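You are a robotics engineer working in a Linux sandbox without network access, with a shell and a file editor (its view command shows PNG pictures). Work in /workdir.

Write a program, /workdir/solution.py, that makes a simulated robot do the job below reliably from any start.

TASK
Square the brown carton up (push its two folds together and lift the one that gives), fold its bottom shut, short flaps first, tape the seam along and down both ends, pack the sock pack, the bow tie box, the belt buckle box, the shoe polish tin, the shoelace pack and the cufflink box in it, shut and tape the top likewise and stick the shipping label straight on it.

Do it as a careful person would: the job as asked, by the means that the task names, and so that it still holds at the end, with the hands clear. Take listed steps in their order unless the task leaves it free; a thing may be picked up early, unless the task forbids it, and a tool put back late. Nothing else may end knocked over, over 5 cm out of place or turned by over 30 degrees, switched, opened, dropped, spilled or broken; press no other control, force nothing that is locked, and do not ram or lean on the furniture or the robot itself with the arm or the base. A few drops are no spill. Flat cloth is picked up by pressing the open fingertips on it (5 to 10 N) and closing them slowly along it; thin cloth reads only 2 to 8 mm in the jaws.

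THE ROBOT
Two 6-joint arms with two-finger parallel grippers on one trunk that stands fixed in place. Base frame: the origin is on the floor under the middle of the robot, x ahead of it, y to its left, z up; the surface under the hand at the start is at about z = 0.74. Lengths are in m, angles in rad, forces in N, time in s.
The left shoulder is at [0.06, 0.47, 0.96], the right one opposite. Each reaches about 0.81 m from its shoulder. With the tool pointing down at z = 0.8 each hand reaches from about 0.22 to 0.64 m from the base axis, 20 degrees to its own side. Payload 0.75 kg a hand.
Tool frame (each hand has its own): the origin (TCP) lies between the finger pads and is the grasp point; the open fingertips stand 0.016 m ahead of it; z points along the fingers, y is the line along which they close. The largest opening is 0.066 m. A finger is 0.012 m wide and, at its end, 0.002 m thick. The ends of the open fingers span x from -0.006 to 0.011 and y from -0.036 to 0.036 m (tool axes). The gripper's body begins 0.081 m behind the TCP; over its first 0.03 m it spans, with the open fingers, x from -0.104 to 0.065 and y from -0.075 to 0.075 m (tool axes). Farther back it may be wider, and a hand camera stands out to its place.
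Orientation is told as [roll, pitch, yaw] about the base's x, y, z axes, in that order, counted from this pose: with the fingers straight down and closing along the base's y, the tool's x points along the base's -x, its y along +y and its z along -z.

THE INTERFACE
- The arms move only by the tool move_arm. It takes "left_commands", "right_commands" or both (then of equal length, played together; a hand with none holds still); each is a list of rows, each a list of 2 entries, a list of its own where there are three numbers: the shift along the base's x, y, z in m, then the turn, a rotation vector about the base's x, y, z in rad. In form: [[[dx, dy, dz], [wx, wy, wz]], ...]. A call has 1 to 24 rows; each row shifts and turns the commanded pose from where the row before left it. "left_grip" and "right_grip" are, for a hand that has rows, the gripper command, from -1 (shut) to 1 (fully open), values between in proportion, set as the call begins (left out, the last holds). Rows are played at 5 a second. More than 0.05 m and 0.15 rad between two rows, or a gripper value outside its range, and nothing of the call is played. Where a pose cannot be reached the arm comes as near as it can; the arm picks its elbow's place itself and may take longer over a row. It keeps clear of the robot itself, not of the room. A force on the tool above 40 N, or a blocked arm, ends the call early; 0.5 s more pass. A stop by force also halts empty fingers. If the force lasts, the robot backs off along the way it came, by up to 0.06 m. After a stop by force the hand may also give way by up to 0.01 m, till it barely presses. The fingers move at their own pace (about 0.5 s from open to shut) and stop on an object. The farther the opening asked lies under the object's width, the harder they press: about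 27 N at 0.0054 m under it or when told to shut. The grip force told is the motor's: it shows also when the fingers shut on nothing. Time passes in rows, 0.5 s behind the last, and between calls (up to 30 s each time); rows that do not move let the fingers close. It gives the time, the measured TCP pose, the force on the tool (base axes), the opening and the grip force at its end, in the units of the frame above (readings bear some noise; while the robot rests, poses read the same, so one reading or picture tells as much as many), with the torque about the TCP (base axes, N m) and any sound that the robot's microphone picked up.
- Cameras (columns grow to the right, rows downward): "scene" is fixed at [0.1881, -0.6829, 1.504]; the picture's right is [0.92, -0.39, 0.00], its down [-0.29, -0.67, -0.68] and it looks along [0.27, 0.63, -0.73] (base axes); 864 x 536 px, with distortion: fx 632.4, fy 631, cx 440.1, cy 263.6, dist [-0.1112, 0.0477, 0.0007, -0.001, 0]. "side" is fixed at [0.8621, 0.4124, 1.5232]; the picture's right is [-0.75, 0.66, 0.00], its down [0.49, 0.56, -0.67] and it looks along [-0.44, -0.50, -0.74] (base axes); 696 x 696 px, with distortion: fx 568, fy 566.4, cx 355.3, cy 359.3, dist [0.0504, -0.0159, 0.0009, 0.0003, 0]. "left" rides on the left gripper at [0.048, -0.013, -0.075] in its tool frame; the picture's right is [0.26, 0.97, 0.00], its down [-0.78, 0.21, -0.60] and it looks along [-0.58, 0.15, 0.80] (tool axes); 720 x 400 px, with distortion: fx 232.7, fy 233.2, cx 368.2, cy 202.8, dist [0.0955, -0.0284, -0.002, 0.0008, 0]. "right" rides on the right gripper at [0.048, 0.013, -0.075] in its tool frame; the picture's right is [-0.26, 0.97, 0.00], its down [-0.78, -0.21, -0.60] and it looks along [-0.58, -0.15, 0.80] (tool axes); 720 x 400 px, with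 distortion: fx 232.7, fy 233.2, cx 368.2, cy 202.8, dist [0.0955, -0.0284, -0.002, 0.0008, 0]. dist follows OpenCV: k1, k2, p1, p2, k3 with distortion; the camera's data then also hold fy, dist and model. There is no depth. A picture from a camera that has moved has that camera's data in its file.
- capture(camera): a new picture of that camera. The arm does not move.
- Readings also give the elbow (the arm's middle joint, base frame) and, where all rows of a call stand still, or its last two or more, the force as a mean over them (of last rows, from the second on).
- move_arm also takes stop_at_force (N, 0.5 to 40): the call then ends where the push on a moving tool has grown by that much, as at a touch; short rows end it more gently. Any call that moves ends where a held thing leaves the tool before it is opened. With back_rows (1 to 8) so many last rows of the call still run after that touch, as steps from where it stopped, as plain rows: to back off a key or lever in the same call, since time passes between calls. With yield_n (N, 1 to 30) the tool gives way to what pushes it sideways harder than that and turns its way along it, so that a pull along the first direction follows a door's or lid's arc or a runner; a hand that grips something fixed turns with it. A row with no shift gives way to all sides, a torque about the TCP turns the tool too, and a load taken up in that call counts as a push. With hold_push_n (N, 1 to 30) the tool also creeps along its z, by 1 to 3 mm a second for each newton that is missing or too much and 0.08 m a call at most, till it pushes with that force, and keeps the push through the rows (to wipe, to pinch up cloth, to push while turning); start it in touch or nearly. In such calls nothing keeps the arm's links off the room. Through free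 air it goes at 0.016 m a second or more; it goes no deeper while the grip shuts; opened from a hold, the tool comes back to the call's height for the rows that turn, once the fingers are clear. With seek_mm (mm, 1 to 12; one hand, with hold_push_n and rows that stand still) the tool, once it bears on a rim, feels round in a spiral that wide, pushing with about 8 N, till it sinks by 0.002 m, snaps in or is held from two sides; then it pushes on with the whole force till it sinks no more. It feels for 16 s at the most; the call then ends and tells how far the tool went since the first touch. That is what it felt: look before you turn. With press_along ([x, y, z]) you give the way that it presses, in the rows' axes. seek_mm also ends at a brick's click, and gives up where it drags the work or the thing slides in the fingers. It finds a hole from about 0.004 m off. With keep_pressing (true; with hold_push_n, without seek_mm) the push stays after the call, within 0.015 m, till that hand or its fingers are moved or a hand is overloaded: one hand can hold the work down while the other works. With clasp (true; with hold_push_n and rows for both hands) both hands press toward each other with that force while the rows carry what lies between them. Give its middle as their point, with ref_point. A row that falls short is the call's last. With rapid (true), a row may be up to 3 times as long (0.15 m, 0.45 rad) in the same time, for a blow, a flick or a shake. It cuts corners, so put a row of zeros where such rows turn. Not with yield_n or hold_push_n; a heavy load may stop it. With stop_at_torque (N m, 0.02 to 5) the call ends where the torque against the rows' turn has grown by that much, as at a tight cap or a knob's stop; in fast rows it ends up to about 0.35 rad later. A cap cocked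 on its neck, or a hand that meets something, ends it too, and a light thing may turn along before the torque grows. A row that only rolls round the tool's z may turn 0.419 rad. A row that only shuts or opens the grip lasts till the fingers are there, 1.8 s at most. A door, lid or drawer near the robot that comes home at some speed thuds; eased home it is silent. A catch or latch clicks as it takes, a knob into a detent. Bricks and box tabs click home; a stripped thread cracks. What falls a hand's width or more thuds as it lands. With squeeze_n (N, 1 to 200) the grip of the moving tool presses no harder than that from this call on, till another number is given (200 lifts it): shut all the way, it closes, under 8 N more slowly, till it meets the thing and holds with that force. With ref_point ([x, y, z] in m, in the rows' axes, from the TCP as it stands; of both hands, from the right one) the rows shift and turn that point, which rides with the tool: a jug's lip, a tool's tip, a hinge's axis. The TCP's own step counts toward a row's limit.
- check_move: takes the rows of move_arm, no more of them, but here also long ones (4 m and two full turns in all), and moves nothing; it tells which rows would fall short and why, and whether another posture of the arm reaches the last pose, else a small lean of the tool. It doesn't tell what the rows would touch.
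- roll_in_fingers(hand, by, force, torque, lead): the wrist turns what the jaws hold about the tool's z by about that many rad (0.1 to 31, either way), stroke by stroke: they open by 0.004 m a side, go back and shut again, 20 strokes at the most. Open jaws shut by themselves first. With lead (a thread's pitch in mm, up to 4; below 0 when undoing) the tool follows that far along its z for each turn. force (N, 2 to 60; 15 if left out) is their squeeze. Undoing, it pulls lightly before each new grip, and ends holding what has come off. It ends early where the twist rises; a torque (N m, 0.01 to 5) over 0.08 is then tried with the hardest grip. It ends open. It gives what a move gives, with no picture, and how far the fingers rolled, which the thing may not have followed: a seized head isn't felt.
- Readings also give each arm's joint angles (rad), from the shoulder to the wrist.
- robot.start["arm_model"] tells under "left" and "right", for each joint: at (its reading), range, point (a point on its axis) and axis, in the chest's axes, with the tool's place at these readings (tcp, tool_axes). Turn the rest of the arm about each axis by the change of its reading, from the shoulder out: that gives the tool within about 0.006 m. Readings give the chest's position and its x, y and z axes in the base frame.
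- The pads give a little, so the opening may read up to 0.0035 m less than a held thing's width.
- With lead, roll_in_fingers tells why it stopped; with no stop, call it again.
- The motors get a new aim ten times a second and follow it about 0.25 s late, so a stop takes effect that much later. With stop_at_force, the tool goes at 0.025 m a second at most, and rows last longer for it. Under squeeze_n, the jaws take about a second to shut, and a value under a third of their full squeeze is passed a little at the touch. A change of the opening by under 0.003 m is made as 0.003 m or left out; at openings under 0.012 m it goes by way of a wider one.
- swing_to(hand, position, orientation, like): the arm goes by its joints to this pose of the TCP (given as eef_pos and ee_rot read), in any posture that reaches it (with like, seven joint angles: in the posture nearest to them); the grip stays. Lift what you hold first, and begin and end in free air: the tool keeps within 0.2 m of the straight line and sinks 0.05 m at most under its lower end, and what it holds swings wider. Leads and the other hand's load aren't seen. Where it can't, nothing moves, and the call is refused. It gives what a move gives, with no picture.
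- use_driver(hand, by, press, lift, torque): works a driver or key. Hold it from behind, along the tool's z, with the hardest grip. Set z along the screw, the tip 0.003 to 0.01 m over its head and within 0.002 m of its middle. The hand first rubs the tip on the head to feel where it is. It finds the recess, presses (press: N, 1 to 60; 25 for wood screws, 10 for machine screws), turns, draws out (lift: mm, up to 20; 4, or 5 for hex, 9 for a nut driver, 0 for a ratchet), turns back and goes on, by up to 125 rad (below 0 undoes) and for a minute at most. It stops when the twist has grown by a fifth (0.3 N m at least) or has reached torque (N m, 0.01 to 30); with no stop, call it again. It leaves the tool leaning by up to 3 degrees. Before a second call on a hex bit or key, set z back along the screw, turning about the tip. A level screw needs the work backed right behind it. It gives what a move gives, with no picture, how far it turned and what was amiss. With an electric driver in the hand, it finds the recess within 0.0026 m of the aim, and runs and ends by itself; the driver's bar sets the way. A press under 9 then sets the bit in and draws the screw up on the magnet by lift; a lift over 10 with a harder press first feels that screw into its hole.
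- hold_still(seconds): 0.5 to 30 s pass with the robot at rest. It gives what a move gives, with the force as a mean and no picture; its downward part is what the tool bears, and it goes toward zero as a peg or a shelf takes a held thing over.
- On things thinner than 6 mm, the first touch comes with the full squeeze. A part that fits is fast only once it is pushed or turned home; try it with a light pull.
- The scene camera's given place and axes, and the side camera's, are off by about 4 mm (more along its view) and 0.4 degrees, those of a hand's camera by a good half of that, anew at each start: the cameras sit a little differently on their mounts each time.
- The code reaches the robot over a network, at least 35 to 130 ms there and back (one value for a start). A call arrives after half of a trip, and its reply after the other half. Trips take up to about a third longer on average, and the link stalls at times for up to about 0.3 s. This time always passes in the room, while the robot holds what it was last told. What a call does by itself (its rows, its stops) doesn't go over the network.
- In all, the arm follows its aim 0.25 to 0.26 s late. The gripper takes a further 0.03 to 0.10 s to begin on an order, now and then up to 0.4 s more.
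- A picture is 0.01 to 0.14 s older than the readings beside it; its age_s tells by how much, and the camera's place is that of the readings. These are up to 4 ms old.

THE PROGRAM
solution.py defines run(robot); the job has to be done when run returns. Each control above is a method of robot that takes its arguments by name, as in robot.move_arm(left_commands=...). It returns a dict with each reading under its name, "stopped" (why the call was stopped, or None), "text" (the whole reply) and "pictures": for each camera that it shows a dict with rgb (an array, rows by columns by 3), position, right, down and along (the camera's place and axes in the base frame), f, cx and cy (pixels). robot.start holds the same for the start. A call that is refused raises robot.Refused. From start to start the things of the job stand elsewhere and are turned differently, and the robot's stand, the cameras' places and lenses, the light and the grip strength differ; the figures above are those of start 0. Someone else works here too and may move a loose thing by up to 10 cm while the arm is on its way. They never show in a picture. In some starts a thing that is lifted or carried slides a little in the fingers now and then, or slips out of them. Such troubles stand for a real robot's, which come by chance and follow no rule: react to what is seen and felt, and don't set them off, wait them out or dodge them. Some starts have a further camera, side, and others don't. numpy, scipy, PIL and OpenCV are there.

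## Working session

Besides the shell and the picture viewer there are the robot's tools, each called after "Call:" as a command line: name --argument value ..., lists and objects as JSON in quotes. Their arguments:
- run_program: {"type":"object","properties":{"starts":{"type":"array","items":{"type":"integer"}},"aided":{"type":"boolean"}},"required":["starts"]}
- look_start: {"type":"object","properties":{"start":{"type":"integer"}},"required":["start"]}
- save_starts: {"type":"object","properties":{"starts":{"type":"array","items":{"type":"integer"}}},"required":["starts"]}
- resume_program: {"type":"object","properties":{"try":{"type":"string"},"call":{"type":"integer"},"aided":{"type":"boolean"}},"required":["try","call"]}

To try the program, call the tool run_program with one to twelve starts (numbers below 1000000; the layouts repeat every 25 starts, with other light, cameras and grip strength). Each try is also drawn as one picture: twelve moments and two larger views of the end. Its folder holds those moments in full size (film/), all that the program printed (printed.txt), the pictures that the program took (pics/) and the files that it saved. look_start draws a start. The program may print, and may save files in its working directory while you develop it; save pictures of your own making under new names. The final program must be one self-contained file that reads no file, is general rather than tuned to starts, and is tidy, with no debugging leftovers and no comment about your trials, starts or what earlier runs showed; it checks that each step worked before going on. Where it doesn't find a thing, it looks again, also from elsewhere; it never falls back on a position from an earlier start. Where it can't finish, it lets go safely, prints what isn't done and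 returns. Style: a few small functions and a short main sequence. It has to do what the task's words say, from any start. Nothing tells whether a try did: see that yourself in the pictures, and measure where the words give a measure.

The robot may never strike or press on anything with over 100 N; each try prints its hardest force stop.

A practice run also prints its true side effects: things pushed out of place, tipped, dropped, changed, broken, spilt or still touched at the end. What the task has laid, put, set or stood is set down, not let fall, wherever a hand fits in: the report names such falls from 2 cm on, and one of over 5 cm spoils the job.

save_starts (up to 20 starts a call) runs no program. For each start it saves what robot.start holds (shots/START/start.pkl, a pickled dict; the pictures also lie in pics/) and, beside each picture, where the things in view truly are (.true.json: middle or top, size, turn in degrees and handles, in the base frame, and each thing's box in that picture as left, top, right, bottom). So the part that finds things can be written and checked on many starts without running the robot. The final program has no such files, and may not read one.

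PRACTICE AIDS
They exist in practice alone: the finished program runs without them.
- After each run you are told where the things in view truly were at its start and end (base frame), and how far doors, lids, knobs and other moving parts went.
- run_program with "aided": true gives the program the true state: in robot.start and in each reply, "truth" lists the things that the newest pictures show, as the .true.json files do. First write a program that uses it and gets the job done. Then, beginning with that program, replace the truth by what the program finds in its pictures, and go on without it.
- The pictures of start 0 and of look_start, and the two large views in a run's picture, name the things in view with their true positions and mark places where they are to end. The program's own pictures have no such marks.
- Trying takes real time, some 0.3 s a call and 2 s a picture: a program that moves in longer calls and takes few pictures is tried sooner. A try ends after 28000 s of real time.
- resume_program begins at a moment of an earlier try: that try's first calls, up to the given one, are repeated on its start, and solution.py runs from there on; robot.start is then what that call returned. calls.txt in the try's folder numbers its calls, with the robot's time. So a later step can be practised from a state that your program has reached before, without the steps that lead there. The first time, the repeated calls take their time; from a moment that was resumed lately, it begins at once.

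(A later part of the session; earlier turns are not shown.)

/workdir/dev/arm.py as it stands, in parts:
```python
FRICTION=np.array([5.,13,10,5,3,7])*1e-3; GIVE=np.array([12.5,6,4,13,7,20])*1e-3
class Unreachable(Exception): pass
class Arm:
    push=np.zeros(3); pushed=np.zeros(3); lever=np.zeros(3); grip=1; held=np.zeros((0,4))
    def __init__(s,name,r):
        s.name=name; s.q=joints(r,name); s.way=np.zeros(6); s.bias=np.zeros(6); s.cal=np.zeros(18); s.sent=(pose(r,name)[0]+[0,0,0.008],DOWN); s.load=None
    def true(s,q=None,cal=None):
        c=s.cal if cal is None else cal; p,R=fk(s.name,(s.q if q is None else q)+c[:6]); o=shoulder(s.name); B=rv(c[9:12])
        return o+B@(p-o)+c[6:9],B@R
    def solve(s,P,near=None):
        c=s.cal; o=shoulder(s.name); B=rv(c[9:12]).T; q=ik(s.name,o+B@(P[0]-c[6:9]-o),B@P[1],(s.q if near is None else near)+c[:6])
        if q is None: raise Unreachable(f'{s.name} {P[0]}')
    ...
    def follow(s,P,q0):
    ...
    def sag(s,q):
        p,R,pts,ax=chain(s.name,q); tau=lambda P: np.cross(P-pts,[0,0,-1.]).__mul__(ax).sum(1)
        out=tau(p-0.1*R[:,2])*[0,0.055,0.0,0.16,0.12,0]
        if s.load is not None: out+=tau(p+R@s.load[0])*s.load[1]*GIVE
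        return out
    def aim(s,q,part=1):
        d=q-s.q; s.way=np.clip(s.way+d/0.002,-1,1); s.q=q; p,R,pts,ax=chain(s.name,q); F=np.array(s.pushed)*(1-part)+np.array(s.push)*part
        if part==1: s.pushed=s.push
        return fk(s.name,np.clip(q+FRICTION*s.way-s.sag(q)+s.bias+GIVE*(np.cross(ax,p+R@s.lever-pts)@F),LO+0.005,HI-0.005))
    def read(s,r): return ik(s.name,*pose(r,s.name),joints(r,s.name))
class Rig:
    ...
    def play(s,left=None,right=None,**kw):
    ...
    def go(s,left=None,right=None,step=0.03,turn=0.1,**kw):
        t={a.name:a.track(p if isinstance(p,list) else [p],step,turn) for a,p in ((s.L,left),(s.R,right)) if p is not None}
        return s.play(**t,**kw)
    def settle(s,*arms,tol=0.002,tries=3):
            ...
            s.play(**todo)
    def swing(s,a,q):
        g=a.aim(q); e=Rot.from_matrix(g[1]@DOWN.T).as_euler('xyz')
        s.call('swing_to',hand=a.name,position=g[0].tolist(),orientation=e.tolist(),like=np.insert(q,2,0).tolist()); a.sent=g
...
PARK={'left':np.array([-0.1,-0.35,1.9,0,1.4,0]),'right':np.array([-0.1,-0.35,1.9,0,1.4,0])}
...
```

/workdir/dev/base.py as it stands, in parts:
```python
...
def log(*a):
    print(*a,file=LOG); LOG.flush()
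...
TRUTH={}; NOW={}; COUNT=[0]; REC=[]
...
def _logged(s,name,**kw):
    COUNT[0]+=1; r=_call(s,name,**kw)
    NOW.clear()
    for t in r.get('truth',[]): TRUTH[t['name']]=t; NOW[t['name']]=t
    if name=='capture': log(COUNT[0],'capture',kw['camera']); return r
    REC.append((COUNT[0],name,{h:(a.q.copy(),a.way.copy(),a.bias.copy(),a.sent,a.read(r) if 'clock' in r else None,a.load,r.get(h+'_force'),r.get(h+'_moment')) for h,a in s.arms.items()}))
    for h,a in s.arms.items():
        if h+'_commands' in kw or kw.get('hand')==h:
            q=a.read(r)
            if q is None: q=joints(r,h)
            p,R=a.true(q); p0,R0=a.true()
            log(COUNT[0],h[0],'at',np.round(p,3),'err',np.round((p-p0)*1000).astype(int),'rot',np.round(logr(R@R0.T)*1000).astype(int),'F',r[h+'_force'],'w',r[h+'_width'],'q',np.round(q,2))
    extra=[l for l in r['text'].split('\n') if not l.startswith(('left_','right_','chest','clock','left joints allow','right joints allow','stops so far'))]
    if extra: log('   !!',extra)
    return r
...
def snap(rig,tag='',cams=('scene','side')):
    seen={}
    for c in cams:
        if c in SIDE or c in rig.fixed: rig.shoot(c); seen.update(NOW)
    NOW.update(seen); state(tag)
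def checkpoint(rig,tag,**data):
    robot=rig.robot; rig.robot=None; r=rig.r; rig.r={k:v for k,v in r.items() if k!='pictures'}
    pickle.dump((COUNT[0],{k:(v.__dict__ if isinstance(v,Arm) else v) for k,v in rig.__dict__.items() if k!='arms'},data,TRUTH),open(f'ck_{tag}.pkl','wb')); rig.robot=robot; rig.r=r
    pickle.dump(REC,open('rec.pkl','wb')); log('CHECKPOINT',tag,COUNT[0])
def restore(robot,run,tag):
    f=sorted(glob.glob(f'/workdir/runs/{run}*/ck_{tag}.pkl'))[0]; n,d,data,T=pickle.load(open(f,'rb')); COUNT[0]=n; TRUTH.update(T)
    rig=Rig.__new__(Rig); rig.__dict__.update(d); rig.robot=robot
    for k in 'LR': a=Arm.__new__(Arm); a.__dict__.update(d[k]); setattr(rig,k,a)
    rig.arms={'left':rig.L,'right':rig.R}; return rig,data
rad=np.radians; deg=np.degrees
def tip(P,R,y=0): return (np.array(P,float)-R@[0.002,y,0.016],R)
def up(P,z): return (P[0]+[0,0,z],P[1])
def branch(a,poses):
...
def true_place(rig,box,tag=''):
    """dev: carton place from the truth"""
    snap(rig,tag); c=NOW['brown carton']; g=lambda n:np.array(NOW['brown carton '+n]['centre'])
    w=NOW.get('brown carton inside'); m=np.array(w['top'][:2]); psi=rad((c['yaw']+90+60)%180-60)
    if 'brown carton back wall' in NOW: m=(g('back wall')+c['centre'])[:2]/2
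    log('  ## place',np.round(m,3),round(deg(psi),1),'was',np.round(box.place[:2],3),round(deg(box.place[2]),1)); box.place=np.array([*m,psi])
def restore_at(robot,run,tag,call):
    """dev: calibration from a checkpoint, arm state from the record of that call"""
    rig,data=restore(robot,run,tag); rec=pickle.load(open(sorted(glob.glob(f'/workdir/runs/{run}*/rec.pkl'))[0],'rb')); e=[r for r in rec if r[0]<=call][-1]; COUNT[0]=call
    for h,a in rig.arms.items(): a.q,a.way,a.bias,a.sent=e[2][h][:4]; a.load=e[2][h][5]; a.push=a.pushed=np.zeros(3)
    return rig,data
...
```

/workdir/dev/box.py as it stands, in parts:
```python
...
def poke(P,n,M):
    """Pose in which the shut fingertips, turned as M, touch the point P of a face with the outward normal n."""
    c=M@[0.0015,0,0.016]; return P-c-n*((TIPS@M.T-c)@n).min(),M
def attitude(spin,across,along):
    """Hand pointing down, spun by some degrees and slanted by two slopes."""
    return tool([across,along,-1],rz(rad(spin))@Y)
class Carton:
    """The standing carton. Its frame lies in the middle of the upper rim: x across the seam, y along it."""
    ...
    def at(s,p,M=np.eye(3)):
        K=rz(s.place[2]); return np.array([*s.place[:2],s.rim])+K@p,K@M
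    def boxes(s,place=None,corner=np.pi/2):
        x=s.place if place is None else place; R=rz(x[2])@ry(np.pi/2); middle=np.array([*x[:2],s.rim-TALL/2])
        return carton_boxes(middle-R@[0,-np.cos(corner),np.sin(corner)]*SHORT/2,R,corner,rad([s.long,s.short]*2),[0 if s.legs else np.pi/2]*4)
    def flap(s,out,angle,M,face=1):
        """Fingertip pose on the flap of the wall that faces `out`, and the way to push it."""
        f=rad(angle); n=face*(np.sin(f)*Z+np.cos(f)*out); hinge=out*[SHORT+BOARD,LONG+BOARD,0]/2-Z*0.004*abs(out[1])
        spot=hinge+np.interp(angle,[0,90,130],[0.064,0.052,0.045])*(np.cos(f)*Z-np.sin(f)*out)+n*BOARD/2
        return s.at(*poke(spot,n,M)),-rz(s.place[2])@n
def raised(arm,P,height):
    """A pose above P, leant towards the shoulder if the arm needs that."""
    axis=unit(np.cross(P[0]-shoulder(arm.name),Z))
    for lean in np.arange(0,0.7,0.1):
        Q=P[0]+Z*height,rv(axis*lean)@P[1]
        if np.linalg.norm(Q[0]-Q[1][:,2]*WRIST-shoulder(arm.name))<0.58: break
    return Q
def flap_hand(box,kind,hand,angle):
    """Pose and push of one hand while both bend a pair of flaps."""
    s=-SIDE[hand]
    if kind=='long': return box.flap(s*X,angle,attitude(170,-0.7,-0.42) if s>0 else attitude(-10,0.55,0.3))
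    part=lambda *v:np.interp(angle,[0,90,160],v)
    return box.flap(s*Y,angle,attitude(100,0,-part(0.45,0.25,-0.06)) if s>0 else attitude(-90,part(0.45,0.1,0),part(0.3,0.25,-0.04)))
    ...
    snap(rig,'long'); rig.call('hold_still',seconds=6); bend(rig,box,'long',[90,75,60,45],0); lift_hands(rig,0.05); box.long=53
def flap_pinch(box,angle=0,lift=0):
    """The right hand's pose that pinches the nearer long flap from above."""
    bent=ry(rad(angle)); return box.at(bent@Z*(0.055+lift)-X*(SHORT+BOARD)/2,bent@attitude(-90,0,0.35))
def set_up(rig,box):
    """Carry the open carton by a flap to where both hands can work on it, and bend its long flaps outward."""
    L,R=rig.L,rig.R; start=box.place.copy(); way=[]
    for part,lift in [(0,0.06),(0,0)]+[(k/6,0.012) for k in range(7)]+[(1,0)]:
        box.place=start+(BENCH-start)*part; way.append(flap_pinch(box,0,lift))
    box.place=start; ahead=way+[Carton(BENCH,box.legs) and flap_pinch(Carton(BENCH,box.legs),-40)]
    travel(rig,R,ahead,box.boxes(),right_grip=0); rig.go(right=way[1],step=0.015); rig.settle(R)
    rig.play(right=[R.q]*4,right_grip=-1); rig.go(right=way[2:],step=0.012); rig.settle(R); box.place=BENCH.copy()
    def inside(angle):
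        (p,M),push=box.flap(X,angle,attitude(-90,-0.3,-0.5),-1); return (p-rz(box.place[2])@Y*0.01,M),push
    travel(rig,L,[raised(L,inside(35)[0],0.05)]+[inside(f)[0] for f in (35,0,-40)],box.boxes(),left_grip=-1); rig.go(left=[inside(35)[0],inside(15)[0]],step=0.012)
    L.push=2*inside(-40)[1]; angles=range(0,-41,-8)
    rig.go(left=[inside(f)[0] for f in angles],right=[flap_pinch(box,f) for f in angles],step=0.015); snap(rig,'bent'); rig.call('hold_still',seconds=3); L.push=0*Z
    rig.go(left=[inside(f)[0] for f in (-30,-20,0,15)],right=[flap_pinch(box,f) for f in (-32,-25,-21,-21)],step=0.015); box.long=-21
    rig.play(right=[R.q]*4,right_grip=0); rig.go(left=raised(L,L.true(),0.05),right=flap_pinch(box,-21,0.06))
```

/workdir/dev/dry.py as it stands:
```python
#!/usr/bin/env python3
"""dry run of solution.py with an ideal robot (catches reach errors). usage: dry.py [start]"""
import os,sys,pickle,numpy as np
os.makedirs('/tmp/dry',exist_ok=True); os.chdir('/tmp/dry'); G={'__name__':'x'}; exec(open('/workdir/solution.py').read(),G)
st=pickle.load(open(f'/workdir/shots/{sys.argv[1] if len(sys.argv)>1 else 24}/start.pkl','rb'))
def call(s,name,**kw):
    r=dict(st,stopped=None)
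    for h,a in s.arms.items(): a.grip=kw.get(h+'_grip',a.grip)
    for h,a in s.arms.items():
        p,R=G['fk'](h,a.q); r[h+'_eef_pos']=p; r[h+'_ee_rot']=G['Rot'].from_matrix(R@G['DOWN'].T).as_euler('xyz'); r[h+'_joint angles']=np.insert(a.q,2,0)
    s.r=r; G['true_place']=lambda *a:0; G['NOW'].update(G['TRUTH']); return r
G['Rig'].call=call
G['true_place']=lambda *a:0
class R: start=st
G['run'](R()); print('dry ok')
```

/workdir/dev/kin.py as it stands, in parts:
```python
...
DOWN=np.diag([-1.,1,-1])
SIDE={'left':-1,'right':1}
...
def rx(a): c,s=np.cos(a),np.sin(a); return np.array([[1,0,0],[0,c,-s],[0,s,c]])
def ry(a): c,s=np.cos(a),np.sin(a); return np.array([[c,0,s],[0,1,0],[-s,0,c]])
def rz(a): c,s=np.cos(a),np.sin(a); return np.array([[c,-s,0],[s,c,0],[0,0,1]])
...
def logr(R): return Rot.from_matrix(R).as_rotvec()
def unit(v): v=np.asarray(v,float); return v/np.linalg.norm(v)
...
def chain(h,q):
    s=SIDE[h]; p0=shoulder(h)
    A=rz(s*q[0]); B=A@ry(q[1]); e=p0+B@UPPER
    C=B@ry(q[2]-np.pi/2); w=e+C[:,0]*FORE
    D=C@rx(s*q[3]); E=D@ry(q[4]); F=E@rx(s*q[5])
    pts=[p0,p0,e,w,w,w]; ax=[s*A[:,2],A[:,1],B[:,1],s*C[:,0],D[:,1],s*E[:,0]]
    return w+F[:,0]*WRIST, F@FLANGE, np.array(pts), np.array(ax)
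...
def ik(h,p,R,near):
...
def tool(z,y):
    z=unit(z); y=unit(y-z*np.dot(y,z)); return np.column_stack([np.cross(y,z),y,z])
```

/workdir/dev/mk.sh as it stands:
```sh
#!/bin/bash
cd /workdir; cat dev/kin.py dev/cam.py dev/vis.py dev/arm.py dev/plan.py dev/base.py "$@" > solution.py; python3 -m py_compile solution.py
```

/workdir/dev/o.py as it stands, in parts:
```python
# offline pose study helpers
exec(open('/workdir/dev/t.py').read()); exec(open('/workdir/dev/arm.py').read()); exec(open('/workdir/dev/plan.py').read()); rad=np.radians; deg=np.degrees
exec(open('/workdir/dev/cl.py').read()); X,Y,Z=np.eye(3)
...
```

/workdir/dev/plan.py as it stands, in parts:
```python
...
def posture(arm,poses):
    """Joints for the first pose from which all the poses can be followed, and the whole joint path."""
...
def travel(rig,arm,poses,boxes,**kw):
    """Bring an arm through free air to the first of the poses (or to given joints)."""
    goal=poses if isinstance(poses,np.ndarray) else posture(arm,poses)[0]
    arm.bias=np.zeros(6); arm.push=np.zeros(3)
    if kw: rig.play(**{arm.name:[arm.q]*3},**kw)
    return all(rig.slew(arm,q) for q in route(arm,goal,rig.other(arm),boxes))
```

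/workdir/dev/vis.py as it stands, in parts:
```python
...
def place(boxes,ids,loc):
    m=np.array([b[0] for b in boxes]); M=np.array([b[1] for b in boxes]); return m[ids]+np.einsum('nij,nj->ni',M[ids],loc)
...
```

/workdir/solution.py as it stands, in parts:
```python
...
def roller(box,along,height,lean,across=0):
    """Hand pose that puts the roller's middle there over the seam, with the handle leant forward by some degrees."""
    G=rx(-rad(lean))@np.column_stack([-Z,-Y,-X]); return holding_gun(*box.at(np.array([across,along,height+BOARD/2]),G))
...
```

View /workdir/v/m.png

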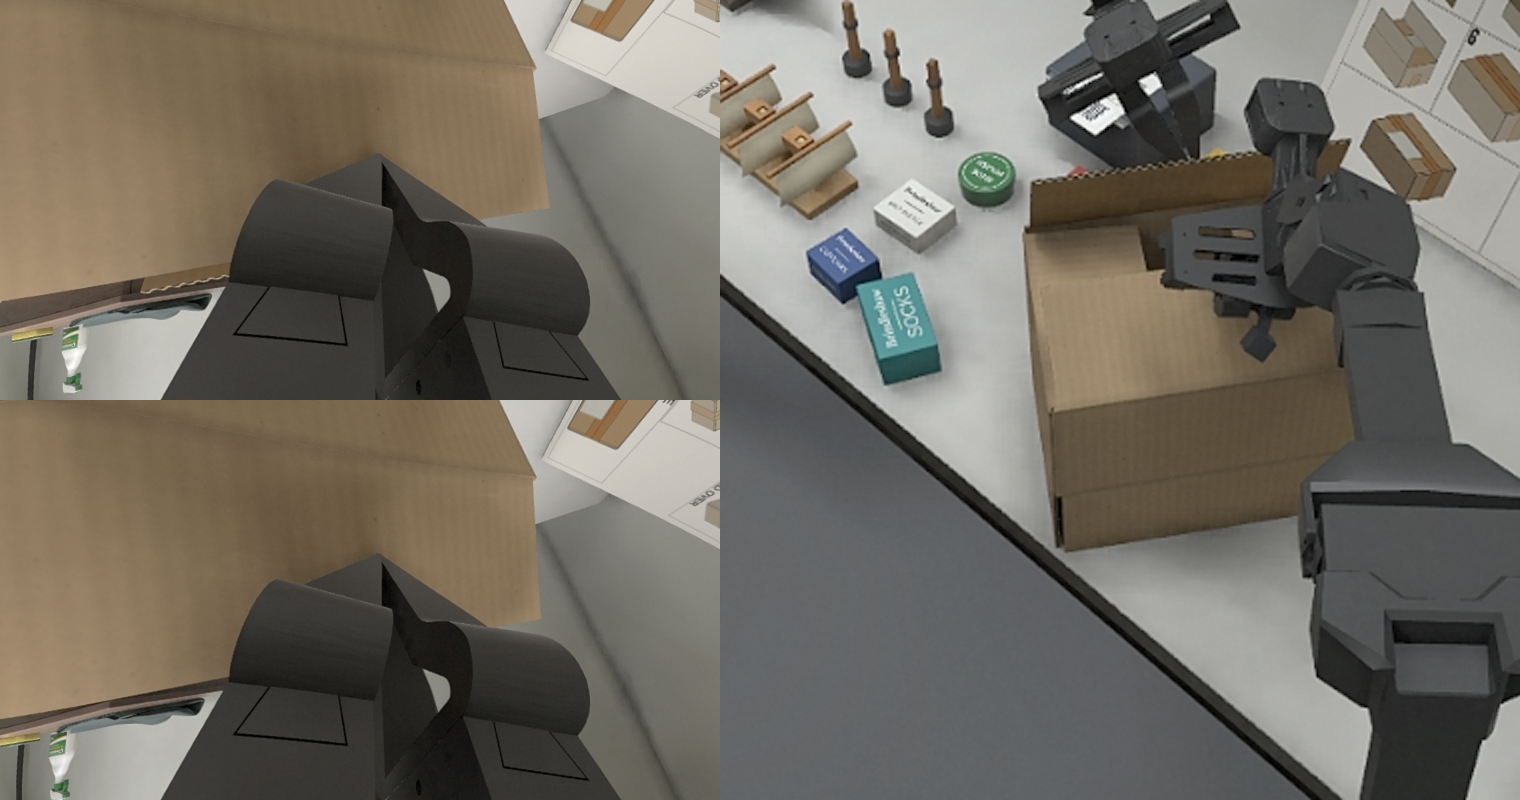

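```bash
cd /workdir
python3 - <<'E'
s=open('/workdir/dev/arm.py').read()
s=s.replace('''    def swing(s,a,q):''','''    def servo(s,gain=0.7,**ways):
        """Step through lists of (pose, push), one call a step, making up for what the soft joints have lagged."""
        for steps in zip(*ways.values()):
            for h,(P,push) in zip(ways,steps): s.arms[h].push=push
            if not s.go(**{h:P for h,(P,_) in zip(ways,steps)},step=0.012): return False
            for h in ways: a=s.arms[h]; a.bias=np.clip(a.bias+gain*(a.q-a.read(s.r)),-MOST_BIAS,MOST_BIAS)
        return True
    def swing(s,a,q):''')
s=s.replace("class Unreachable","MOST_BIAS=GIVE*[5,6,4,1.5,2,0.5]\nclass Unreachable")
s=s.replace('''    def read(s,r):''','''    def felt(s,r):
        """The force that the hand puts on things, from how far the joints lag behind their aim."""
        q=s.read(r); p,R,pts,ax=chain(s.name,q); lag=ik(s.name,*s.sent,q)-q+s.sag(q)-FRICTION*s.way
        return np.linalg.lstsq(np.cross(ax,p+R@s.lever-pts)*(GIVE/FRICTION)[:,None],lag/FRICTION,rcond=None)[0]
    def read(s,r):''')
open('/workdir/dev/arm.py','w').write(s)
s=open('/workdir/dev/base.py').read()
s=s.replace("""log(COUNT[0],h[0],'at',np.round(p,3),'err',np.round((p-p0)*1000).astype(int),'rot',np.round(logr(R@R0.T)*1000).astype(int),'F',r[h+'_force'],'w',r[h+'_width'],'q',np.round(q,2))""",
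"""try: f=np.round(a.felt(r),1)
            except Exception: f=None
            log(COUNT[0],h[0],'at',np.round(p,3),'err',np.round((p-p0)*1000).astype(int),'felt',f,'rot',np.round(logr(R@R0.T)*1000).astype(int),'w',r[h+'_width'],'q',np.round(q,2),'F',r[h+'_force'])""")
open('/workdir/dev/base.py','w').write(s)
s=open('/workdir/dev/box.py').read()
a=s.index('def flap_hand'); b=s.index('def flap_pinch')
s=s[:a]+'''def flap_hand(box,kind,hand,angle,effort=0):
    """Pose and push of one hand while both bend a pair of flaps."""
    s=-SIDE[hand]; part=lambda *v:np.interp(angle,[0,90,160],v)
    if kind=='long': P,way=box.flap(s*X,angle,attitude(170,-0.7,-0.42) if s>0 else attitude(-10,0.55,0.3))
    else: P,way=box.flap(s*Y,angle,attitude(90,0,-part(0.45,0.25,-0.06)) if s>0 else attitude(-90,part(0.45,0.1,0),part(0.3,0.25,-0.04)))
    return P,way*effort*CREASE[kind]
CREASE={'long':5.5,'short':4.0}
def bend(rig,box,kind,angles,effort):
    """Both hands follow their flaps through the angles; effort is the share of the creases' force that they expect."""
    return rig.servo(**{h:[flap_hand(box,kind,h,a,e) for a,e in np.broadcast(angles,effort)] for h in SIDE})
def reach_flaps(rig,box,kind,first,last):
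    for h,a in rig.arms.items():
        way=[flap_hand(box,kind,h,f)[0] for f in np.linspace(first,last,12)]
        travel(rig,a,[raised(a,way[0],0.05)]+way,box.boxes(),**{h+'_grip':1 if (h,kind)==('left','short') else -1})
    rig.go(**{h:flap_hand(box,kind,h,first)[0] for h in SIDE},step=0.015)
def let_up(rig,box,kind,angles):
    for a in rig.arms.values(): a.push=0*Z; a.bias=np.zeros(6)
    way={h:[flap_hand(box,kind,h,f)[0] for f in angles] for h in SIDE}
    rig.go(**{h:w+[raised(rig.arms[h],w[-1],0.06)] for h,w in way.items()},step=0.012)
def fold_short(rig,box):
    reach_flaps(rig,box,'short',-35,160); bend(rig,box,'short',[-22,-12,-4,4,12],[0,0,0,0.4,0.7]); snap(rig,'s12',['side'])
    bend(rig,box,'short',range(20,51,10),1); snap(rig,'s50',['side']);  bend(rig,box,'short',range(60,91,10),1); snap(rig,'s90',['side']); bend(rig,box,'short',range(100,161,10),1)
    snap(rig,'deep'); rig.call('hold_still',seconds=4); let_up(rig,box,'short',range(150,59,-15)); box.short=90
def fold_long(rig,box):
    reach_flaps(rig,box,'long',box.long-25,90); bend(rig,box,'long',box.long+np.array([-14,-5,5,15]),[0,0,0.3,0.6]); snap(rig,'l0',['side'])
    bend(rig,box,'long',range(5,46,10),np.linspace(0.7,1,5)); snap(rig,'l45',['side']); bend(rig,box,'long',[55,65,75,83,90],1.1)
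    snap(rig,'long'); rig.call('hold_still',seconds=4); let_up(rig,box,'long',[75,60,45]); box.long=53
'''+s[b:]
s=s.replace('''    L.push=2*inside(-40)[1]; angles=range(0,-41,-8)
    rig.go(left=[inside(f)[0] for f in angles],right=[flap_pinch(box,f) for f in angles],step=0.015); snap(rig,'bent'); rig.call('hold_still',seconds=3); L.push=0*Z
''','''    angles=np.arange(0,-41,-8); force=np.interp(-angles,[0,12,40],[0,3,4.5])
    rig.servo(left=[(inside(f)[0],inside(f)[1]*n) for f,n in zip(angles,force)],right=[(flap_pinch(box,f),-inside(0)[1]*n) for f,n in zip(angles,force)]); snap(rig,'bent')
    for a in (L,R): a.push=0*Z; a.bias=np.zeros(6)
''')
open('/workdir/dev/box.py','w').write(s)
E
cat > dev/f2.py <<'E'
def run(robot):
    rig,d=restore_at(robot,'049','short',121); box=Carton([.388,-.068,rad(55)],True); L,R=rig.L,rig.R; box.long=-17; L.grip=-1; R.grip=0
    fold_short(rig,box); true_place(rig,box,'short'); fold_long(rig,box); true_place(rig,box,'open'); checkpoint(rig,'open',box=box.__dict__)
E
dev/mk.sh dev/box.py dev/gun.py dev/f2.py; python3 dev/dry.py
```

```text
dry ok
```

Call:
resume_program --try "049_start24" --call 121 --aided true

```text
start 24: the program ran to its end; ended at 274 s after 66 calls; force stops 0; side effects: none; picture: runs/051_start24/film.png
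truly, at the start (base frame, m): brown carton middle [0.43, -0.035, 0.742], turned -90.0 degrees; sock pack middle [0.289, 0.184, 0.759], turned 62.0 degrees; brown carton inside top [0.383, -0.035, 0.828], turned -90.0 degrees; bow tie box middle [0.507, 0.162, 0.753], turned 92.0 degrees; belt buckle box middle [0.39, 0.277, 0.752], turned -87.0 degrees; shoe polish tin middle [0.467, 0.264, 0.751], turned 97.0 degrees; shoelace pack middle [0.601, 0.116, 0.75], turned -1.0 degrees; cufflink box middle [0.305, 0.275, 0.755], turned -95.0 degrees; shipping label middle [0.59, 0.225, 0.815], turned -90.0 degrees; small sail middle [0.355, 0.381, 0.779], turned -90.0 degrees; small sail middle [0.355, 0.436, 0.779], turned -90.0 degrees; topmast middle [0.49, 0.355, 0.783], turned -70.0 degrees; brown carton front bottom flap middle [0.334, -0.035, 0.742], turned to 0.0 degrees (shut 90.0, open 0.0); brown carton back bottom flap middle [0.334, -0.205, 0.752], turned to 0.0 degrees (shut 90.0, open 0.0); brown carton left bottom flap middle [0.338, 0.0, 0.749], turned to 0.0 degrees (shut 90.0, open 0.0); brown carton back wall middle [0.43, -0.205, 0.752], turned to 178.0 degrees (shut 90.0, open 0.0)
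truly, at the end (base frame, m): brown carton middle [0.339, -0.14, 0.879], turned -33.0 degrees; sock pack middle [0.289, 0.184, 0.759], turned 62.0 degrees; brown carton inside top [0.386, -0.067, 0.926], turned -33.0 degrees; bow tie box middle [0.507, 0.163, 0.753], turned 92.0 degrees; belt buckle box middle [0.39, 0.277, 0.752], turned -87.0 degrees; shoe polish tin middle [0.467, 0.264, 0.751], turned 97.0 degrees; shoelace pack middle [0.603, 0.117, 0.75], turned -2.0 degrees; cufflink box middle [0.305, 0.275, 0.755], turned -95.0 degrees; shipping label middle [0.59, 0.225, 0.815], turned -90.0 degrees; brown carton back bottom flap middle [0.415, -0.022, 0.959], turned to 51.4 degrees (shut 90.0, open 0.0); brown carton front bottom flap middle [0.358, -0.111, 0.959], turned to 51.7 degrees (shut 90.0, open 0.0); brown carton right bottom flap middle [0.452, -0.11, 0.927], turned to 92.2 degrees (shut 90.0, open 0.0); brown carton left bottom flap middle [0.32, -0.024, 0.923], turned to 97.1 degrees (shut 90.0, open 0.0); brown carton back wall middle [0.433, 0.006, 0.879], turned to 89.9 degrees (shut 90.0, open 0.0); brown carton left wall middle [0.284, 0.0, 0.879], turned to 90.1 degrees (shut 90.0, open 0.0); brown carton right wall middle [0.489, -0.133, 0.879], turned to 90.1 degrees (shut 90.0, open 0.0)
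truly, parts that move: brown carton front bottom flap turns from 90 (shut) to 0 (open) degrees: 0 at the start, -38.7 to 90.4 on the way, 51.7 at the end; brown carton back bottom flap turns from 90 (shut) to 0 (open) degrees: 0 at the start, -32.1 to 90.4 on the way, 51.4 at the end; brown carton left bottom flap turns from 90 (shut) to 0 (open) degrees: 0 at the start, 0 to 163.6 on the way, 97.1 at the end; brown carton back wall turns from 90 (shut) to 0 (open) degrees: 178 at the start, 89.9 to 178 on the way, 89.9 at the end; brown carton right bottom flap turns from 90 (shut) to 0 (open) degrees: 0 at the start, 0 to 156.1 on the way, 92.2 at the end; brown carton right wall turns from 90 (shut) to 0 (open) degrees: 88.7 at the start, 84.9 to 90.1 on the way, 90.1 at the end; brown carton left wall turns from 90 (shut) to 0 (open) degrees: 88.7 at the start, 84.9 to 90.1 on the way, 90.1 at the end; brown carton front top flap turns from 90 (shut) to 0 (open) degrees: 0.4 at the start, -0.2 to 4.4 on the way, 1.9 at the end
```

```bash
cd /workdir; dev/lg | sed 's/ rot .*//; s/inside \[[^]]*\]//; s/| top.*//; s/at \[[^]]*\]//' | awk '/ l /{printf "%s  ",$0; next}{print}'
```

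```text
122 l  err [-2 2 1] felt [-0.4 0.7 -0.5]  123 l  err [ 9 -5 0] felt [-2.6 0.2 11.7]  124 l  err [0 1 0] felt [-0.1 0.1 -0.4]  125 l  err [-2 -1 -3] felt [-0.2 1.7 0.8]  126 r  err [-1 0 5] felt [ 1.2 1.1 -1.5]
127 r  err [-1 -2 1] felt [ 0.5 0.8 -1.1]
128 r  err [-4 4 2] felt [ 1. -0.9 1.5]
129 l  err [-2 1 -3] felt [-0. 1.4 0.4]  129 r  err [-4 5 5] felt [ 2. -0.4 -2.1]
130 l  err [ 0 3 -2] felt [-1.2 2. 1.6]  130 r  err [-1 -1 0] felt [ 3.3 2.3 -1.4]
131 l  err [ 1 2 -1] felt [-0.1 -1.4 1. ]  131 r  err [ 0 -1 0] felt [ 1.6 1.4 -0.4]
132 l  err [0 0 0] felt [-2.4 3.7 1.1]  132 r  err [0 1 1] felt [2.8 1.9 0.4]
133 l  err [-1 -1 -1] felt [-0.9 3.4 1.2]  133 r  err [ 1 -2 0] felt [-0. 2.7 -1.2]
134 l  err [-1 0 0] felt [-2.6 8.2 2.4]  134 r  err [ 1 -1 6] felt [ 0.1 4.5 -3.5]
 ## 135 s12 ([0.338,-0.14,0.879],-30.0,90)  | wall 85.1 85.1 | bot -19.2 12 -15.3 12.1 
136 l  err [-2 0 -2] felt [-1.1 7.1 1. ]  136 r  err [ 3 -1 -2] felt [-4.7 2.4 -1.7]
137 l  err [-3 -1 -1] felt [ 2.9 0.3 -1.1]  137 r  err [ 1 0 -3] felt [-1.3 4.8 -2.4]
138 l  err [-2 -1 -1] felt [ 2.9 0.6 -0.9]  138 r  err [ 0 -1 -2] felt [-2.2 4. -3.6]
139 l  err [-2 -1 0] felt [ 2.7 1.4 -2.1]  139 r  err [ 0 -1 -2] felt [-6.4 -0.3 -2.3]
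 ## 140 s50 ([0.338,-0.14,0.879],-31.0,90)  | wall 85.6 85.6 | bot -19.2 50.4 -15.3 51.2 
141 l  err [-1 -1 -1] felt [ 1.3 3.6 -1.1]  141 r  err [-1 0 -2] felt [-4.3 0.4 -1.6]
142 l  err [ 0 -1 2] felt [ 2.6 0.8 -2.7]  142 r  err [-1 1 0] felt [-3.7 -0.3 -1.5]
143 l  err [1 0 2] felt [ 2. 0.6 -3.7]  143 r  err [-2 2 0] felt [-6. -4. -1.8]
144 l  err [4 1 6] felt [ 0.8 0.8 -6. ]  144 r  err [-2 2 5] felt [ 0.9 0.9 -6.4]
 ## 145 s90 ([0.34,-0.138,0.879],-31.0,90)  | wall 86.5 86.5 | bot -19.2 82.7 -15.3 81.9 
146 l  err [ 7 2 -4] felt [-3.2 4.2 -2.7]  146 r  err [-2 2 -5] felt [ 1. -0.9 -2.8]
147 l  err [ 6 4 -2] felt [-5.7 5.8 -2.1]  147 r  err [-5 3 -1] felt [ 6.6 1.9 -4.1]
148 l  err [ 5 3 -1] felt [-4.4 1.3 -2.6]  148 r  err [-2 1 -1] felt [ 8.5 2.6 -3.4]
149 l  err [4 2 0] felt [-6.1 2.4 -2.1]  149 r  err [0 2 3] felt [10. 3. -5.]
150 l  err [-1 0 1] felt [-3.6 -1.4 -2.9]  150 r  err [3 1 5] felt [ 4. -2.7 -4.4]
151 l  err [-2 1 0] felt [-4.7 0.7 -1.5]  151 r  err [ 3 -4 0] felt [ 4.8 -1. -3.2]
152 l  err [-1 -1 2] felt [-7.7 6.9 -0.4]  152 r  err [ 1 -3 0] felt [ 0.7 -4.4 -1.4]
 ## 154 deep ([0.343,-0.14,0.879],-32.0,90)  | wall 87.2 87.2 | bot . 163.5 . 155.6 
156 l  err [-2 1 0] felt [-2.2 4.8 0.5]  156 r  err [ 1 -4 -1] felt [-6.6 -4.8 0.7]
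 ## 158 short ([0.342,-0.14,0.879],-32.0,90)  | wall 87.7 87.7 | bot -19.1 104.1 -15.2 104.4 
 ## place [ 0.391 -0.068] 58.0 was [ 0.388 -0.068] 55.0
159 l  err [-2 1 0] felt [-2.3 5. 0.5]  160 l  err [ 0 3 -2] felt [ 0.5 -1.2 0.7]  161 l  err [-2 1 -1] felt [ 0.1 -0.1 -2.5]  162 r  err [ 1 -3 0] felt [-4.7 -3.1 0.3]
163 r  err [-1 -1 0] felt [-1.3 -0.8 0.6]
164 r  err [-4 -1 -3] felt [-3.8 -5.8 6.7]
165 l  err [-1 1 1] felt [ 1.2 -1.2 -1.4]  165 r  err [-5 -1 -2] felt [-1.1 -3.3 4.2]
166 l  err [-1 2 -2] felt [ 1.8 -2.2 -0.4]  166 r  err [-1 -2 -3] felt [0.9 1.4 0.4]
167 l  err [-1 0 0] felt [ 4.2 -4.5 -0.4]  167 r  err [-1 0 0] felt [0.4 0.5 0.3]
168 l  err [-2 -2 4] felt [ 3.6 -5.4 0.4]  168 r  err [-1 0 0] felt [-1.1 -1.4 3.5]
169 l  err [1 1 2] felt [-1.2 -3.3 -0. ]  169 r  err [ 0 0 -1] felt [1.5 1.8 4. ]
 ## 170 l0 ([0.341,-0.138,0.879],-33.0,90)  | wall 87.7 87.7 | bot -3.1 97.8 -2.2 97.3 
171 l  err [ 0 0 -1] felt [-0.5 -4.9 -1.5]  171 r  err [1 0 1] felt [2.3 3.4 2.1]
172 l  err [ 2 1 -1] felt [-3.4 -2.3 -1.6]  172 r  err [0 1 0] felt [2.6 3.6 0.6]
173 l  err [6 4 0] felt [-4.4 -3.4 -1.1]  173 r  err [-1 -1 -1] felt [-2.5 -2.1 2.5]
174 l  err [ 8 6 -1] felt [-7.1 -2.1 -1.5]  174 r  err [ 0 -1 0] felt [-1.1 -0.3 0.4]
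175 l  err [ 1 2 -4] felt [-6.4 -2.1 -0.9]  175 r  err [ 0 -1 1] felt [ 3.1 4.6 -3.2]
 ## 176 l45 ([0.34,-0.138,0.879],-33.0,90)  | wall 89 89 | bot 43 97.2 47.3 92.4 
177 l  err [ 0 1 -4] felt [-2.9 -6.3 -1.9]  177 r  err [1 1 0] felt [-0.2 0.7 -5.2]
178 l  err [-1 -1 -1] felt [-5.8 -0. -3.5]  178 r  err [ 1 0 -1] felt [-0.5 0.3 -4.1]
179 l  err [-2 -2 0] felt [ 0.1 -6.2 -7.9]  179 r  err [ 0 0 -1] felt [-3.3 -3.1 -5. ]
180 l  err [-3 -3 1] felt [-0.9 -2.2 -8.7]  180 r  err [0 0 0] felt [-7.4 -8.1 -4. ]
181 l  err [-4 -4 2] felt [-0. -0.7 -8.6]  181 r  err [ 0 0 -1] felt [-8. -9. -3.5]
 ## 183 long ([0.337,-0.143,0.879],-33.0,90)  | wall . 89.5 | bot 90.4 97.1 89.1 92.2 
185 l  err [ 2 2 -9] felt [-5.4 6.5 2.1]  185 r  err [-2 -1 1] felt [-0.3 -0.3 -0.3]
 ## 187 open ([0.339,-0.14,0.879],-33.0,90)  | wall 90.1 90.1 | bot 51.7 97.1 51.4 92.2 
 ## place [ 0.386 -0.067] 57.0 was [ 0.391 -0.068] 58.0
CHECKPOINT open 187
```

```bash
cd /workdir
python3 - <<'E'
s=open('/workdir/dev/arm.py').read()
a=s.index('    def servo('); b=s.index('    def swing(')
s=s[:a]+'''    def servo(s,gain=0.7,press=False,**ways):
        """Step through lists of (pose, push), one call a step, making up for what the soft joints have lagged.
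        With press, the hands keep their push and find their own place along it."""
        for steps in zip(*ways.values()):
            goal={}
            for h,(P,push) in zip(ways,steps):
                a=s.arms[h]; a.push=push; goal[h]=P[0]+a.give*press,P[1]
            if not s.go(**goal,step=0.012): return False
            for h,P in goal.items():
                a=s.arms[h]; q=a.read(s.r)
                if press and a.push.any():
                    p,R=a.true(q); n=unit(a.push if press is True else press); d=n*(n@(p-P[0]+(R-P[1])@a.lever)); a.give=a.give+d; a.q=a.follow((P[0]+d,P[1]),a.q)
                a.bias=np.clip(a.bias+gain*(a.q-q),-MOST_BIAS,MOST_BIAS)
        return True
'''+s[b:]
s=s.replace("lever=np.zeros(3); grip=1;","lever=np.zeros(3); give=np.zeros(3); grip=1;")
open('/workdir/dev/arm.py','w').write(s)
E
sed -n '/def servo/,/def swing/p' dev/arm.py | head -3; cat dev/e16.py dev/e17.py | cut -c1-250
```

```text
    def servo(s,gain=0.7,press=False,**ways):
        """Step through lists of (pose, push), one call a step, making up for what the soft joints have lagged.
        With press, the hands keep their push and find their own place along it."""
def run(robot):
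    rig,d=restore(robot,'039','open'); L,R=rig.L,rig.R; K=rz(rad(-3)); o=np.array([0.393,-0.081,0.9345]); obs=clutter()+[(o-[0,0,.07],K,np.array([.089,.124,.125]))]; t=K[:,1]
    rig.go(left=up(L.true(),0.06),right=up(R.true(),0.06)); travel(rig,R,PARK['right'],obs)
    M=K@tool([0,-1,-1],X); hold=lambda h:tip(o+t*0.085+Z*h,M)
    travel(rig,L,[hold(0.08),hold(0)],obs,left_grip=1); L.push=np.array([0,0,-13.]); rig.go(left=hold(0),step=0.01); snap(rig,'hold')
    fetch(rig,obs); Q=lambda s,h,a=0:held(o+t*s+Z*h,gunR(Z,t,rad(a)))
    travel(rig,R,[Q(-0.17,-0.05),Q(-.135,0.012),Q(-0.05,0.012)],obs); rig.settle(R); gstate(rig,'ready',['side','scene','left']); checkpoint(rig,'ready')
    rig.go(right=Q(-0.135,-0.05),step=0.008); R.push=3*Z+4*t; rig.play(right=[R.q]*4); gstate(rig,'wall',['side','scene'])
    rig.go(right=Q(-0.135,-0.005),step=0.008); gstate(rig,'up',['side','scene'])
    R.push=-2*Z+2*t; rig.go(right=[Q(-0.131,0.007),Q(-0.12,0.011)],step=0.005); R.push=-3*Z; rig.go(right=Q(-0.04,0.011),step=0.008); gstate(rig,'top',['side','scene','left']); checkpoint(rig,'top')
def run(robot):
    rig,d=restore(robot,'044','top'); L,R=rig.L,rig.R; K=rz(rad(-3)); o=np.array([0.397,-0.081,0.9345]); t=K[:,1]
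    Q=lambda s,h,a=0:held(o+t*s+Z*h-0.014*X,gunR(Z,t,rad(a)))
    R.push=-4*Z; rig.go(right=Q(-0.02,0.011),step=0.008)
    for a in (-10,-20,-26,-32,-38,-44): rig.go(right=Q(-0.02,0.011,a),step=0.008); log('!! lean',a)
    gstate(rig,'cut',['side','scene']); R.push=0*Z
    for h in (0.03,0.05,0.07,0.09,0.11): rig.go(right=Q(-0.02,h,-30),step=0.008); log('!! h',h)
    rig.go(right=Q(-0.35,0.11,0)); gstate(rig,'away',['side','scene','right'])
```

```bash
cd /workdir; python3 - <<'E'
s=open('/workdir/dev/arm.py').read()
a=s.index('    def servo('); b=s.index('    def swing(')
s=s[:a]+'''    def servo(s,**ways):
        """Go through lists of steps (pose, push, normal), a call each, making up for what the soft joints have lagged.
        Along a normal the hand keeps its push instead and finds its own place."""
        for steps in zip(*ways.values()):
            steps={s.arms[h]:step for h,step in zip(ways,steps)}
            for a,step in steps.items(): a.push=step[1]
            if not s.go(**{a.name:(P[0]+a.give,P[1]) for a,(P,*_) in steps.items()},step=0.012): return False
            for a,(P,_,*normal) in steps.items():
                q=a.read(s.r); p,R=a.true(q)
                for n in normal: a.give=np.clip(a.give+n*(n@(p-P[0]-a.give+(R-P[1])@a.lever)),-0.02,0.02); a.q=a.follow((P[0]+a.give,P[1]),a.q)
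                a.bias=np.clip(a.bias+0.7*(a.q-q),-MOST_BIAS,MOST_BIAS)
        return True
'''+s[b:]
s=s.replace("    def felt(s,r):","    def relax(s): s.push=s.give=np.zeros(3); s.bias=np.zeros(6)\n    def felt(s,r):")
open('/workdir/dev/arm.py','w').write(s)
s=open('/workdir/dev/plan.py').read()
s=s.replace("    arm.bias=np.zeros(6); arm.push=np.zeros(3)\n","    arm.relax()\n")
open('/workdir/dev/plan.py','w').write(s)
s=open('/workdir/dev/box.py').read()
s=s.replace("for a in rig.arms.values(): a.push=0*Z; a.bias=np.zeros(6)","rig.L.relax(); rig.R.relax()").replace("for a in (L,R): a.push=0*Z; a.bias=np.zeros(6)","L.relax(); R.relax()")
open('/workdir/dev/box.py','w').write(s)
E
cat > dev/gun.py <<'E'
GUN_GRIP=np.array([-0.188,0.034,-0.003]); GUN_HOLD=ry(-rad(37))@DOWN@rz(np.pi); ROLLER=0.011
GUN_BODY=np.array([[0,0,0,.03],[-.103,.059,0,.06],[-.045,.025,0,.035],[-.24,.034,0,.016],[-.285,.034,0,.016]])
class Gun:
    """The tape gun. Its frame lies in the roller: x along the handle to the front, y to the roll's side, z along the roller."""
    def __init__(s,origin,yaw): s.home=np.array(origin),rz(yaw); s.grip=GUN_GRIP; s.hold=GUN_HOLD
    def hand(s,p,G): return p+G@s.grip,G@s.hold
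    def seat(s,arm,grip,hold):
        s.grip,s.hold=grip,hold; arm.lever=-grip@hold; arm.load=((np.array([-0.11,0.045,0])-grip)@hold,3.0)
        arm.held=np.column_stack([(GUN_BODY[:,:3]-grip)@hold,GUN_BODY[:,3]])
    def over(s,box,along,height,lean):
        """Hand pose that puts the roller there in the seam's plane, with the handle leant forward by some degrees."""
        return s.hand(*box.at(np.array([0,along,height+BOARD/2]),rx(-rad(lean))@np.column_stack([-Z,-Y,-X])))
def gun_way(arm,gun,heights):
    """Poses that hold the lying gun by its handle, turned by a few degrees if the wrist needs that."""
    for turn in (0,4,-4,7,-7,10,-10):
        p,M=gun.hand(*gun.home); way=[(p+Z*h,rz(rad(turn))@M) for h in heights]
        try: q=posture(arm,way)
        except Unreachable: continue
        if np.abs(q[:,[3,5]]).max()<2.9: log('## gun turn',turn,q[[0,-1]]); return way,q[0]
    raise Unreachable('the tape gun')
def take_gun(rig,gun,obstacles):
    R=rig.R; gun.grip,gun.hold=GUN_GRIP,GUN_HOLD; way,q=gun_way(R,gun,(0.05,0)); travel(rig,R,q,obstacles,right_grip=0.6); gstate(rig,gun,'above',['right']); rig.go(right=way[1],step=0.01); rig.settle(R)
    rig.play(right=[R.q]*5,right_grip=-1); gun.seat(R,GUN_GRIP,GUN_HOLD); gstate(rig,gun,'gripped',['right','side']); rig.go(right=up(way[1],0.07),step=0.012)
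def put_gun(rig,gun,obstacles):
    R=rig.R; way,q=gun_way(R,gun,(0.07,0)); travel(rig,R,q,obstacles); gstate(rig,gun,'home',['right','side'],True); way,q=gun_way(R,gun,(0.02,0.004,-0.002,0.05)); rig.go(right=way[:2],step=0.01)
    R.load=None; rig.go(right=way[2],step=0.01); rig.play(right=[R.q]*5,right_grip=0.6); R.lever=0*Z; R.held=Arm.held; rig.go(right=way[3],step=0.015)
def hold_pose(box,end,height=0):
    """The left hand's pose that holds the long flaps down: astride the seam near its end, or beside the tape."""
    spot,M=([0,0.08,0],tool([0,-1,-1],X)) if end else ([0.045,0,0],attitude(170,-0.45,-0.35))
    return box.at(*poke(spot+Z*(height+BOARD/2),Z,M))
def hold_down(rig,box,end,obstacles):
    L=rig.L; top=0.075 if end else 0.04; travel(rig,L,[hold_pose(box,end,top),hold_pose(box,end)],obstacles,left_grip=1 if end else -1)
    heights=np.arange(top-0.02,0,-0.015); rig.servo(left=[(hold_pose(box,end,h),-Z*end*np.interp(h,[0,0.04,0.055],[11,7,0])) for h in heights])
    rig.servo(left=[(hold_pose(box,end),-14*Z,Z)]*2); box.long=90
def lay_tape(rig,box,gun,obstacles):
    L,R=rig.L,rig.R; u=rz(box.place[2])@Y; wall=LONG/2+BOARD; at=lambda *a:gun.over(box,*a)
    def corner(side,angle,lean):
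        n=side*np.sin(rad(angle)),np.cos(rad(angle)); return at(side*wall+ROLLER*n[0],ROLLER*n[1],lean),-6*(u*n[0]+Z*n[1])
    def roll(steps,end):
        return rig.servo(right=steps,left=[(hold_pose(box,end),-14*Z-0.8*u*(u@step[1]),Z) for step in steps])
    travel(rig,R,[at(-wall-0.03,0.03,-8),at(-wall-0.03,-0.06,-8),at(-wall,ROLLER,-8),at(0,ROLLER,0),at(wall,ROLLER,63),at(wall+0.03,-0.06,63)],obstacles)
    gstate(rig,gun,'ready',['right','side','scene','left'],True); checkpoint(rig,'ready',box=box,gun=gun)
    rig.servo(right=[(at(-wall-d,h,-8),0*Z) for d,h in ((0.03,-0.02),(0.03,-0.058),(0.018,-0.058))]); gstate(rig,gun,'near',['side'],True)
    roll([(at(-wall-ROLLER,h,-8),f*u,u) for h,f in ((-0.058,3),(-0.058,6),(-0.044,6),(-0.03,6),(-0.016,6),(-0.004,6))],True); gstate(rig,gun,'wall',['side'])
    roll([corner(-1,a,-8) for a in (70,45,20)],True)
    roll([(at(s,ROLLER,np.interp(s,[-0.12,0],[-8,0])),-6*Z,Z) for s in np.arange(-0.115,0.03,0.02)],True); gstate(rig,gun,'half',['right','side','scene'])
    L.relax(); rig.go(left=hold_pose(box,True,0.05),step=0.015); travel(rig,L,PARK['left'],obstacles)
    rig.servo(right=[(at(s,ROLLER,np.interp(s,[0.02,0.1],[0,63])),-6*Z,Z) for s in np.arange(0.035,0.12,0.016)]); gstate(rig,gun,'top',['right','side','scene']); checkpoint(rig,'top',box=box,gun=gun)
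    hold_down(rig,box,False,obstacles)
    roll([corner(1,a,63) for a in (20,45,70)],False)
    roll([(at(wall+ROLLER,h,63),-6*u,u) for h in (-0.004,-0.016,-0.03,-0.044,-0.058)],False); gstate(rig,gun,'down',['right','side','scene'])
    R.relax(); L.push=-14*Z; p,M=at(wall+0.04,-0.055,63); rig.go(left=L.true(),right=(p,M),step=0.012); rig.go(right=(p+rz(box.place[2])@[-0.11,0.01,0.02],M),step=0.015)
    L.relax(); rig.go(left=hold_pose(box,False,0.05),step=0.015); gstate(rig,gun,'cut',['right','side','scene','left'])
def gstate(rig,gun,tag,cams=('scene','side'),use=False):
    snap(rig,tag,cams); g=NOW.get('blue tape gun'); p,Rm=rig.at(rig.R)
    if g:
        h=Rm.T@(np.array(g['handles'][0])-p); c=Rm.T@(np.array(g['centre'])-p); d=GUN_HOLD@(c-h); a=np.arctan2(-d[2],d[0]); hold=ry(-a)@GUN_HOLD
        grip=(np.array([-.238,.034,0])-hold@h+np.array([-.144,.051,0])-hold@c)/2; log('  ## @@',tag,'pivot',round(deg(a),1),'grip',np.round(grip,3),'yaw',round(deg(np.arctan2(d[1],np.hypot(d[0],d[2]))-np.arctan2(.017,.094)),1))
        if use: gun.seat(rig.R,grip,hold)
E
python3 - <<'E'
s=open('/workdir/dev/base.py').read()
s=s.replace("pickle.dump((COUNT[0],{k:(v.__dict__ if isinstance(v,Arm) else v) for k,v in rig.__dict__.items() if k!='arms'},data,TRUTH)","data={k:(('OBJ',type(v).__name__,v.__dict__) if type(v).__name__ in ('Carton','Gun') else v) for k,v in data.items()}\n    pickle.dump((COUNT[0],{k:(v.__dict__ if isinstance(v,Arm) else v) for k,v in rig.__dict__.items() if k!='arms'},data,TRUTH)")
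s=s.replace("rig.arms={'left':rig.L,'right':rig.R}; return rig,data","""rig.arms={'left':rig.L,'right':rig.R}
    for k,v in data.items():
        if isinstance(v,tuple) and len(v)==3 and isinstance(v[0],str) and v[0]=='OBJ': o=globals()[v[1]].__new__(globals()[v[1]]); o.__dict__.update(v[2]); data[k]=o
    return rig,data""")
open('/workdir/dev/base.py','w').write(s)
E
cat > dev/f2.py <<'E'
def run(robot):
    rig,d=restore(robot,'051','open'); box=Carton(d['box']['place'],True); box.__dict__.update(d['box']); L,R=rig.L,rig.R; gun=Gun([0.587,-0.481,0.769],rad(5))
    travel(rig,R,PARK['right'],box.boxes()); hold_down(rig,box,True,box.boxes()); true_place(rig,box,'hold')
    take_gun(rig,gun,box.boxes()); lay_tape(rig,box,gun,box.boxes()); travel(rig,L,PARK['left'],box.boxes()); put_gun(rig,gun,box.boxes()); travel(rig,R,PARK['right'],box.boxes()); true_place(rig,box,'done'); checkpoint(rig,'taped',box=box,gun=gun)
E
dev/mk.sh dev/box.py dev/gun.py dev/f2.py; python3 dev/dry.py
```

```text
Traceback (most recent call last):
  File "/workdir/dev/dry.py", line 15, in <module>
    G['run'](R()); print('dry ok')
    ~~~~~~~~^^^^^
  File "<string>", line 583, in run
  File "<string>", line 563, in lay_tape
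  File "<string>", line 241, in servo
  File "<string>", line 224, in go
  File "<string>", line 180, in track
  File "<string>", line 165, in follow
  File "<string>", line 161, in solve
x.Unreachable: right [ 0.5835 -0.1226  1.0731] [ 0.4873  0.7681  0.4587  0.3424  1.4123 -0.4308]
```

```bash
cd /workdir; sed -i "s/^G\['true_place'\]=lambda \*a:0/G['true_place']=G['gstate']=lambda *a:0/" dev/dry.py; python3 dev/dry.py
```

```text
dry ok
```

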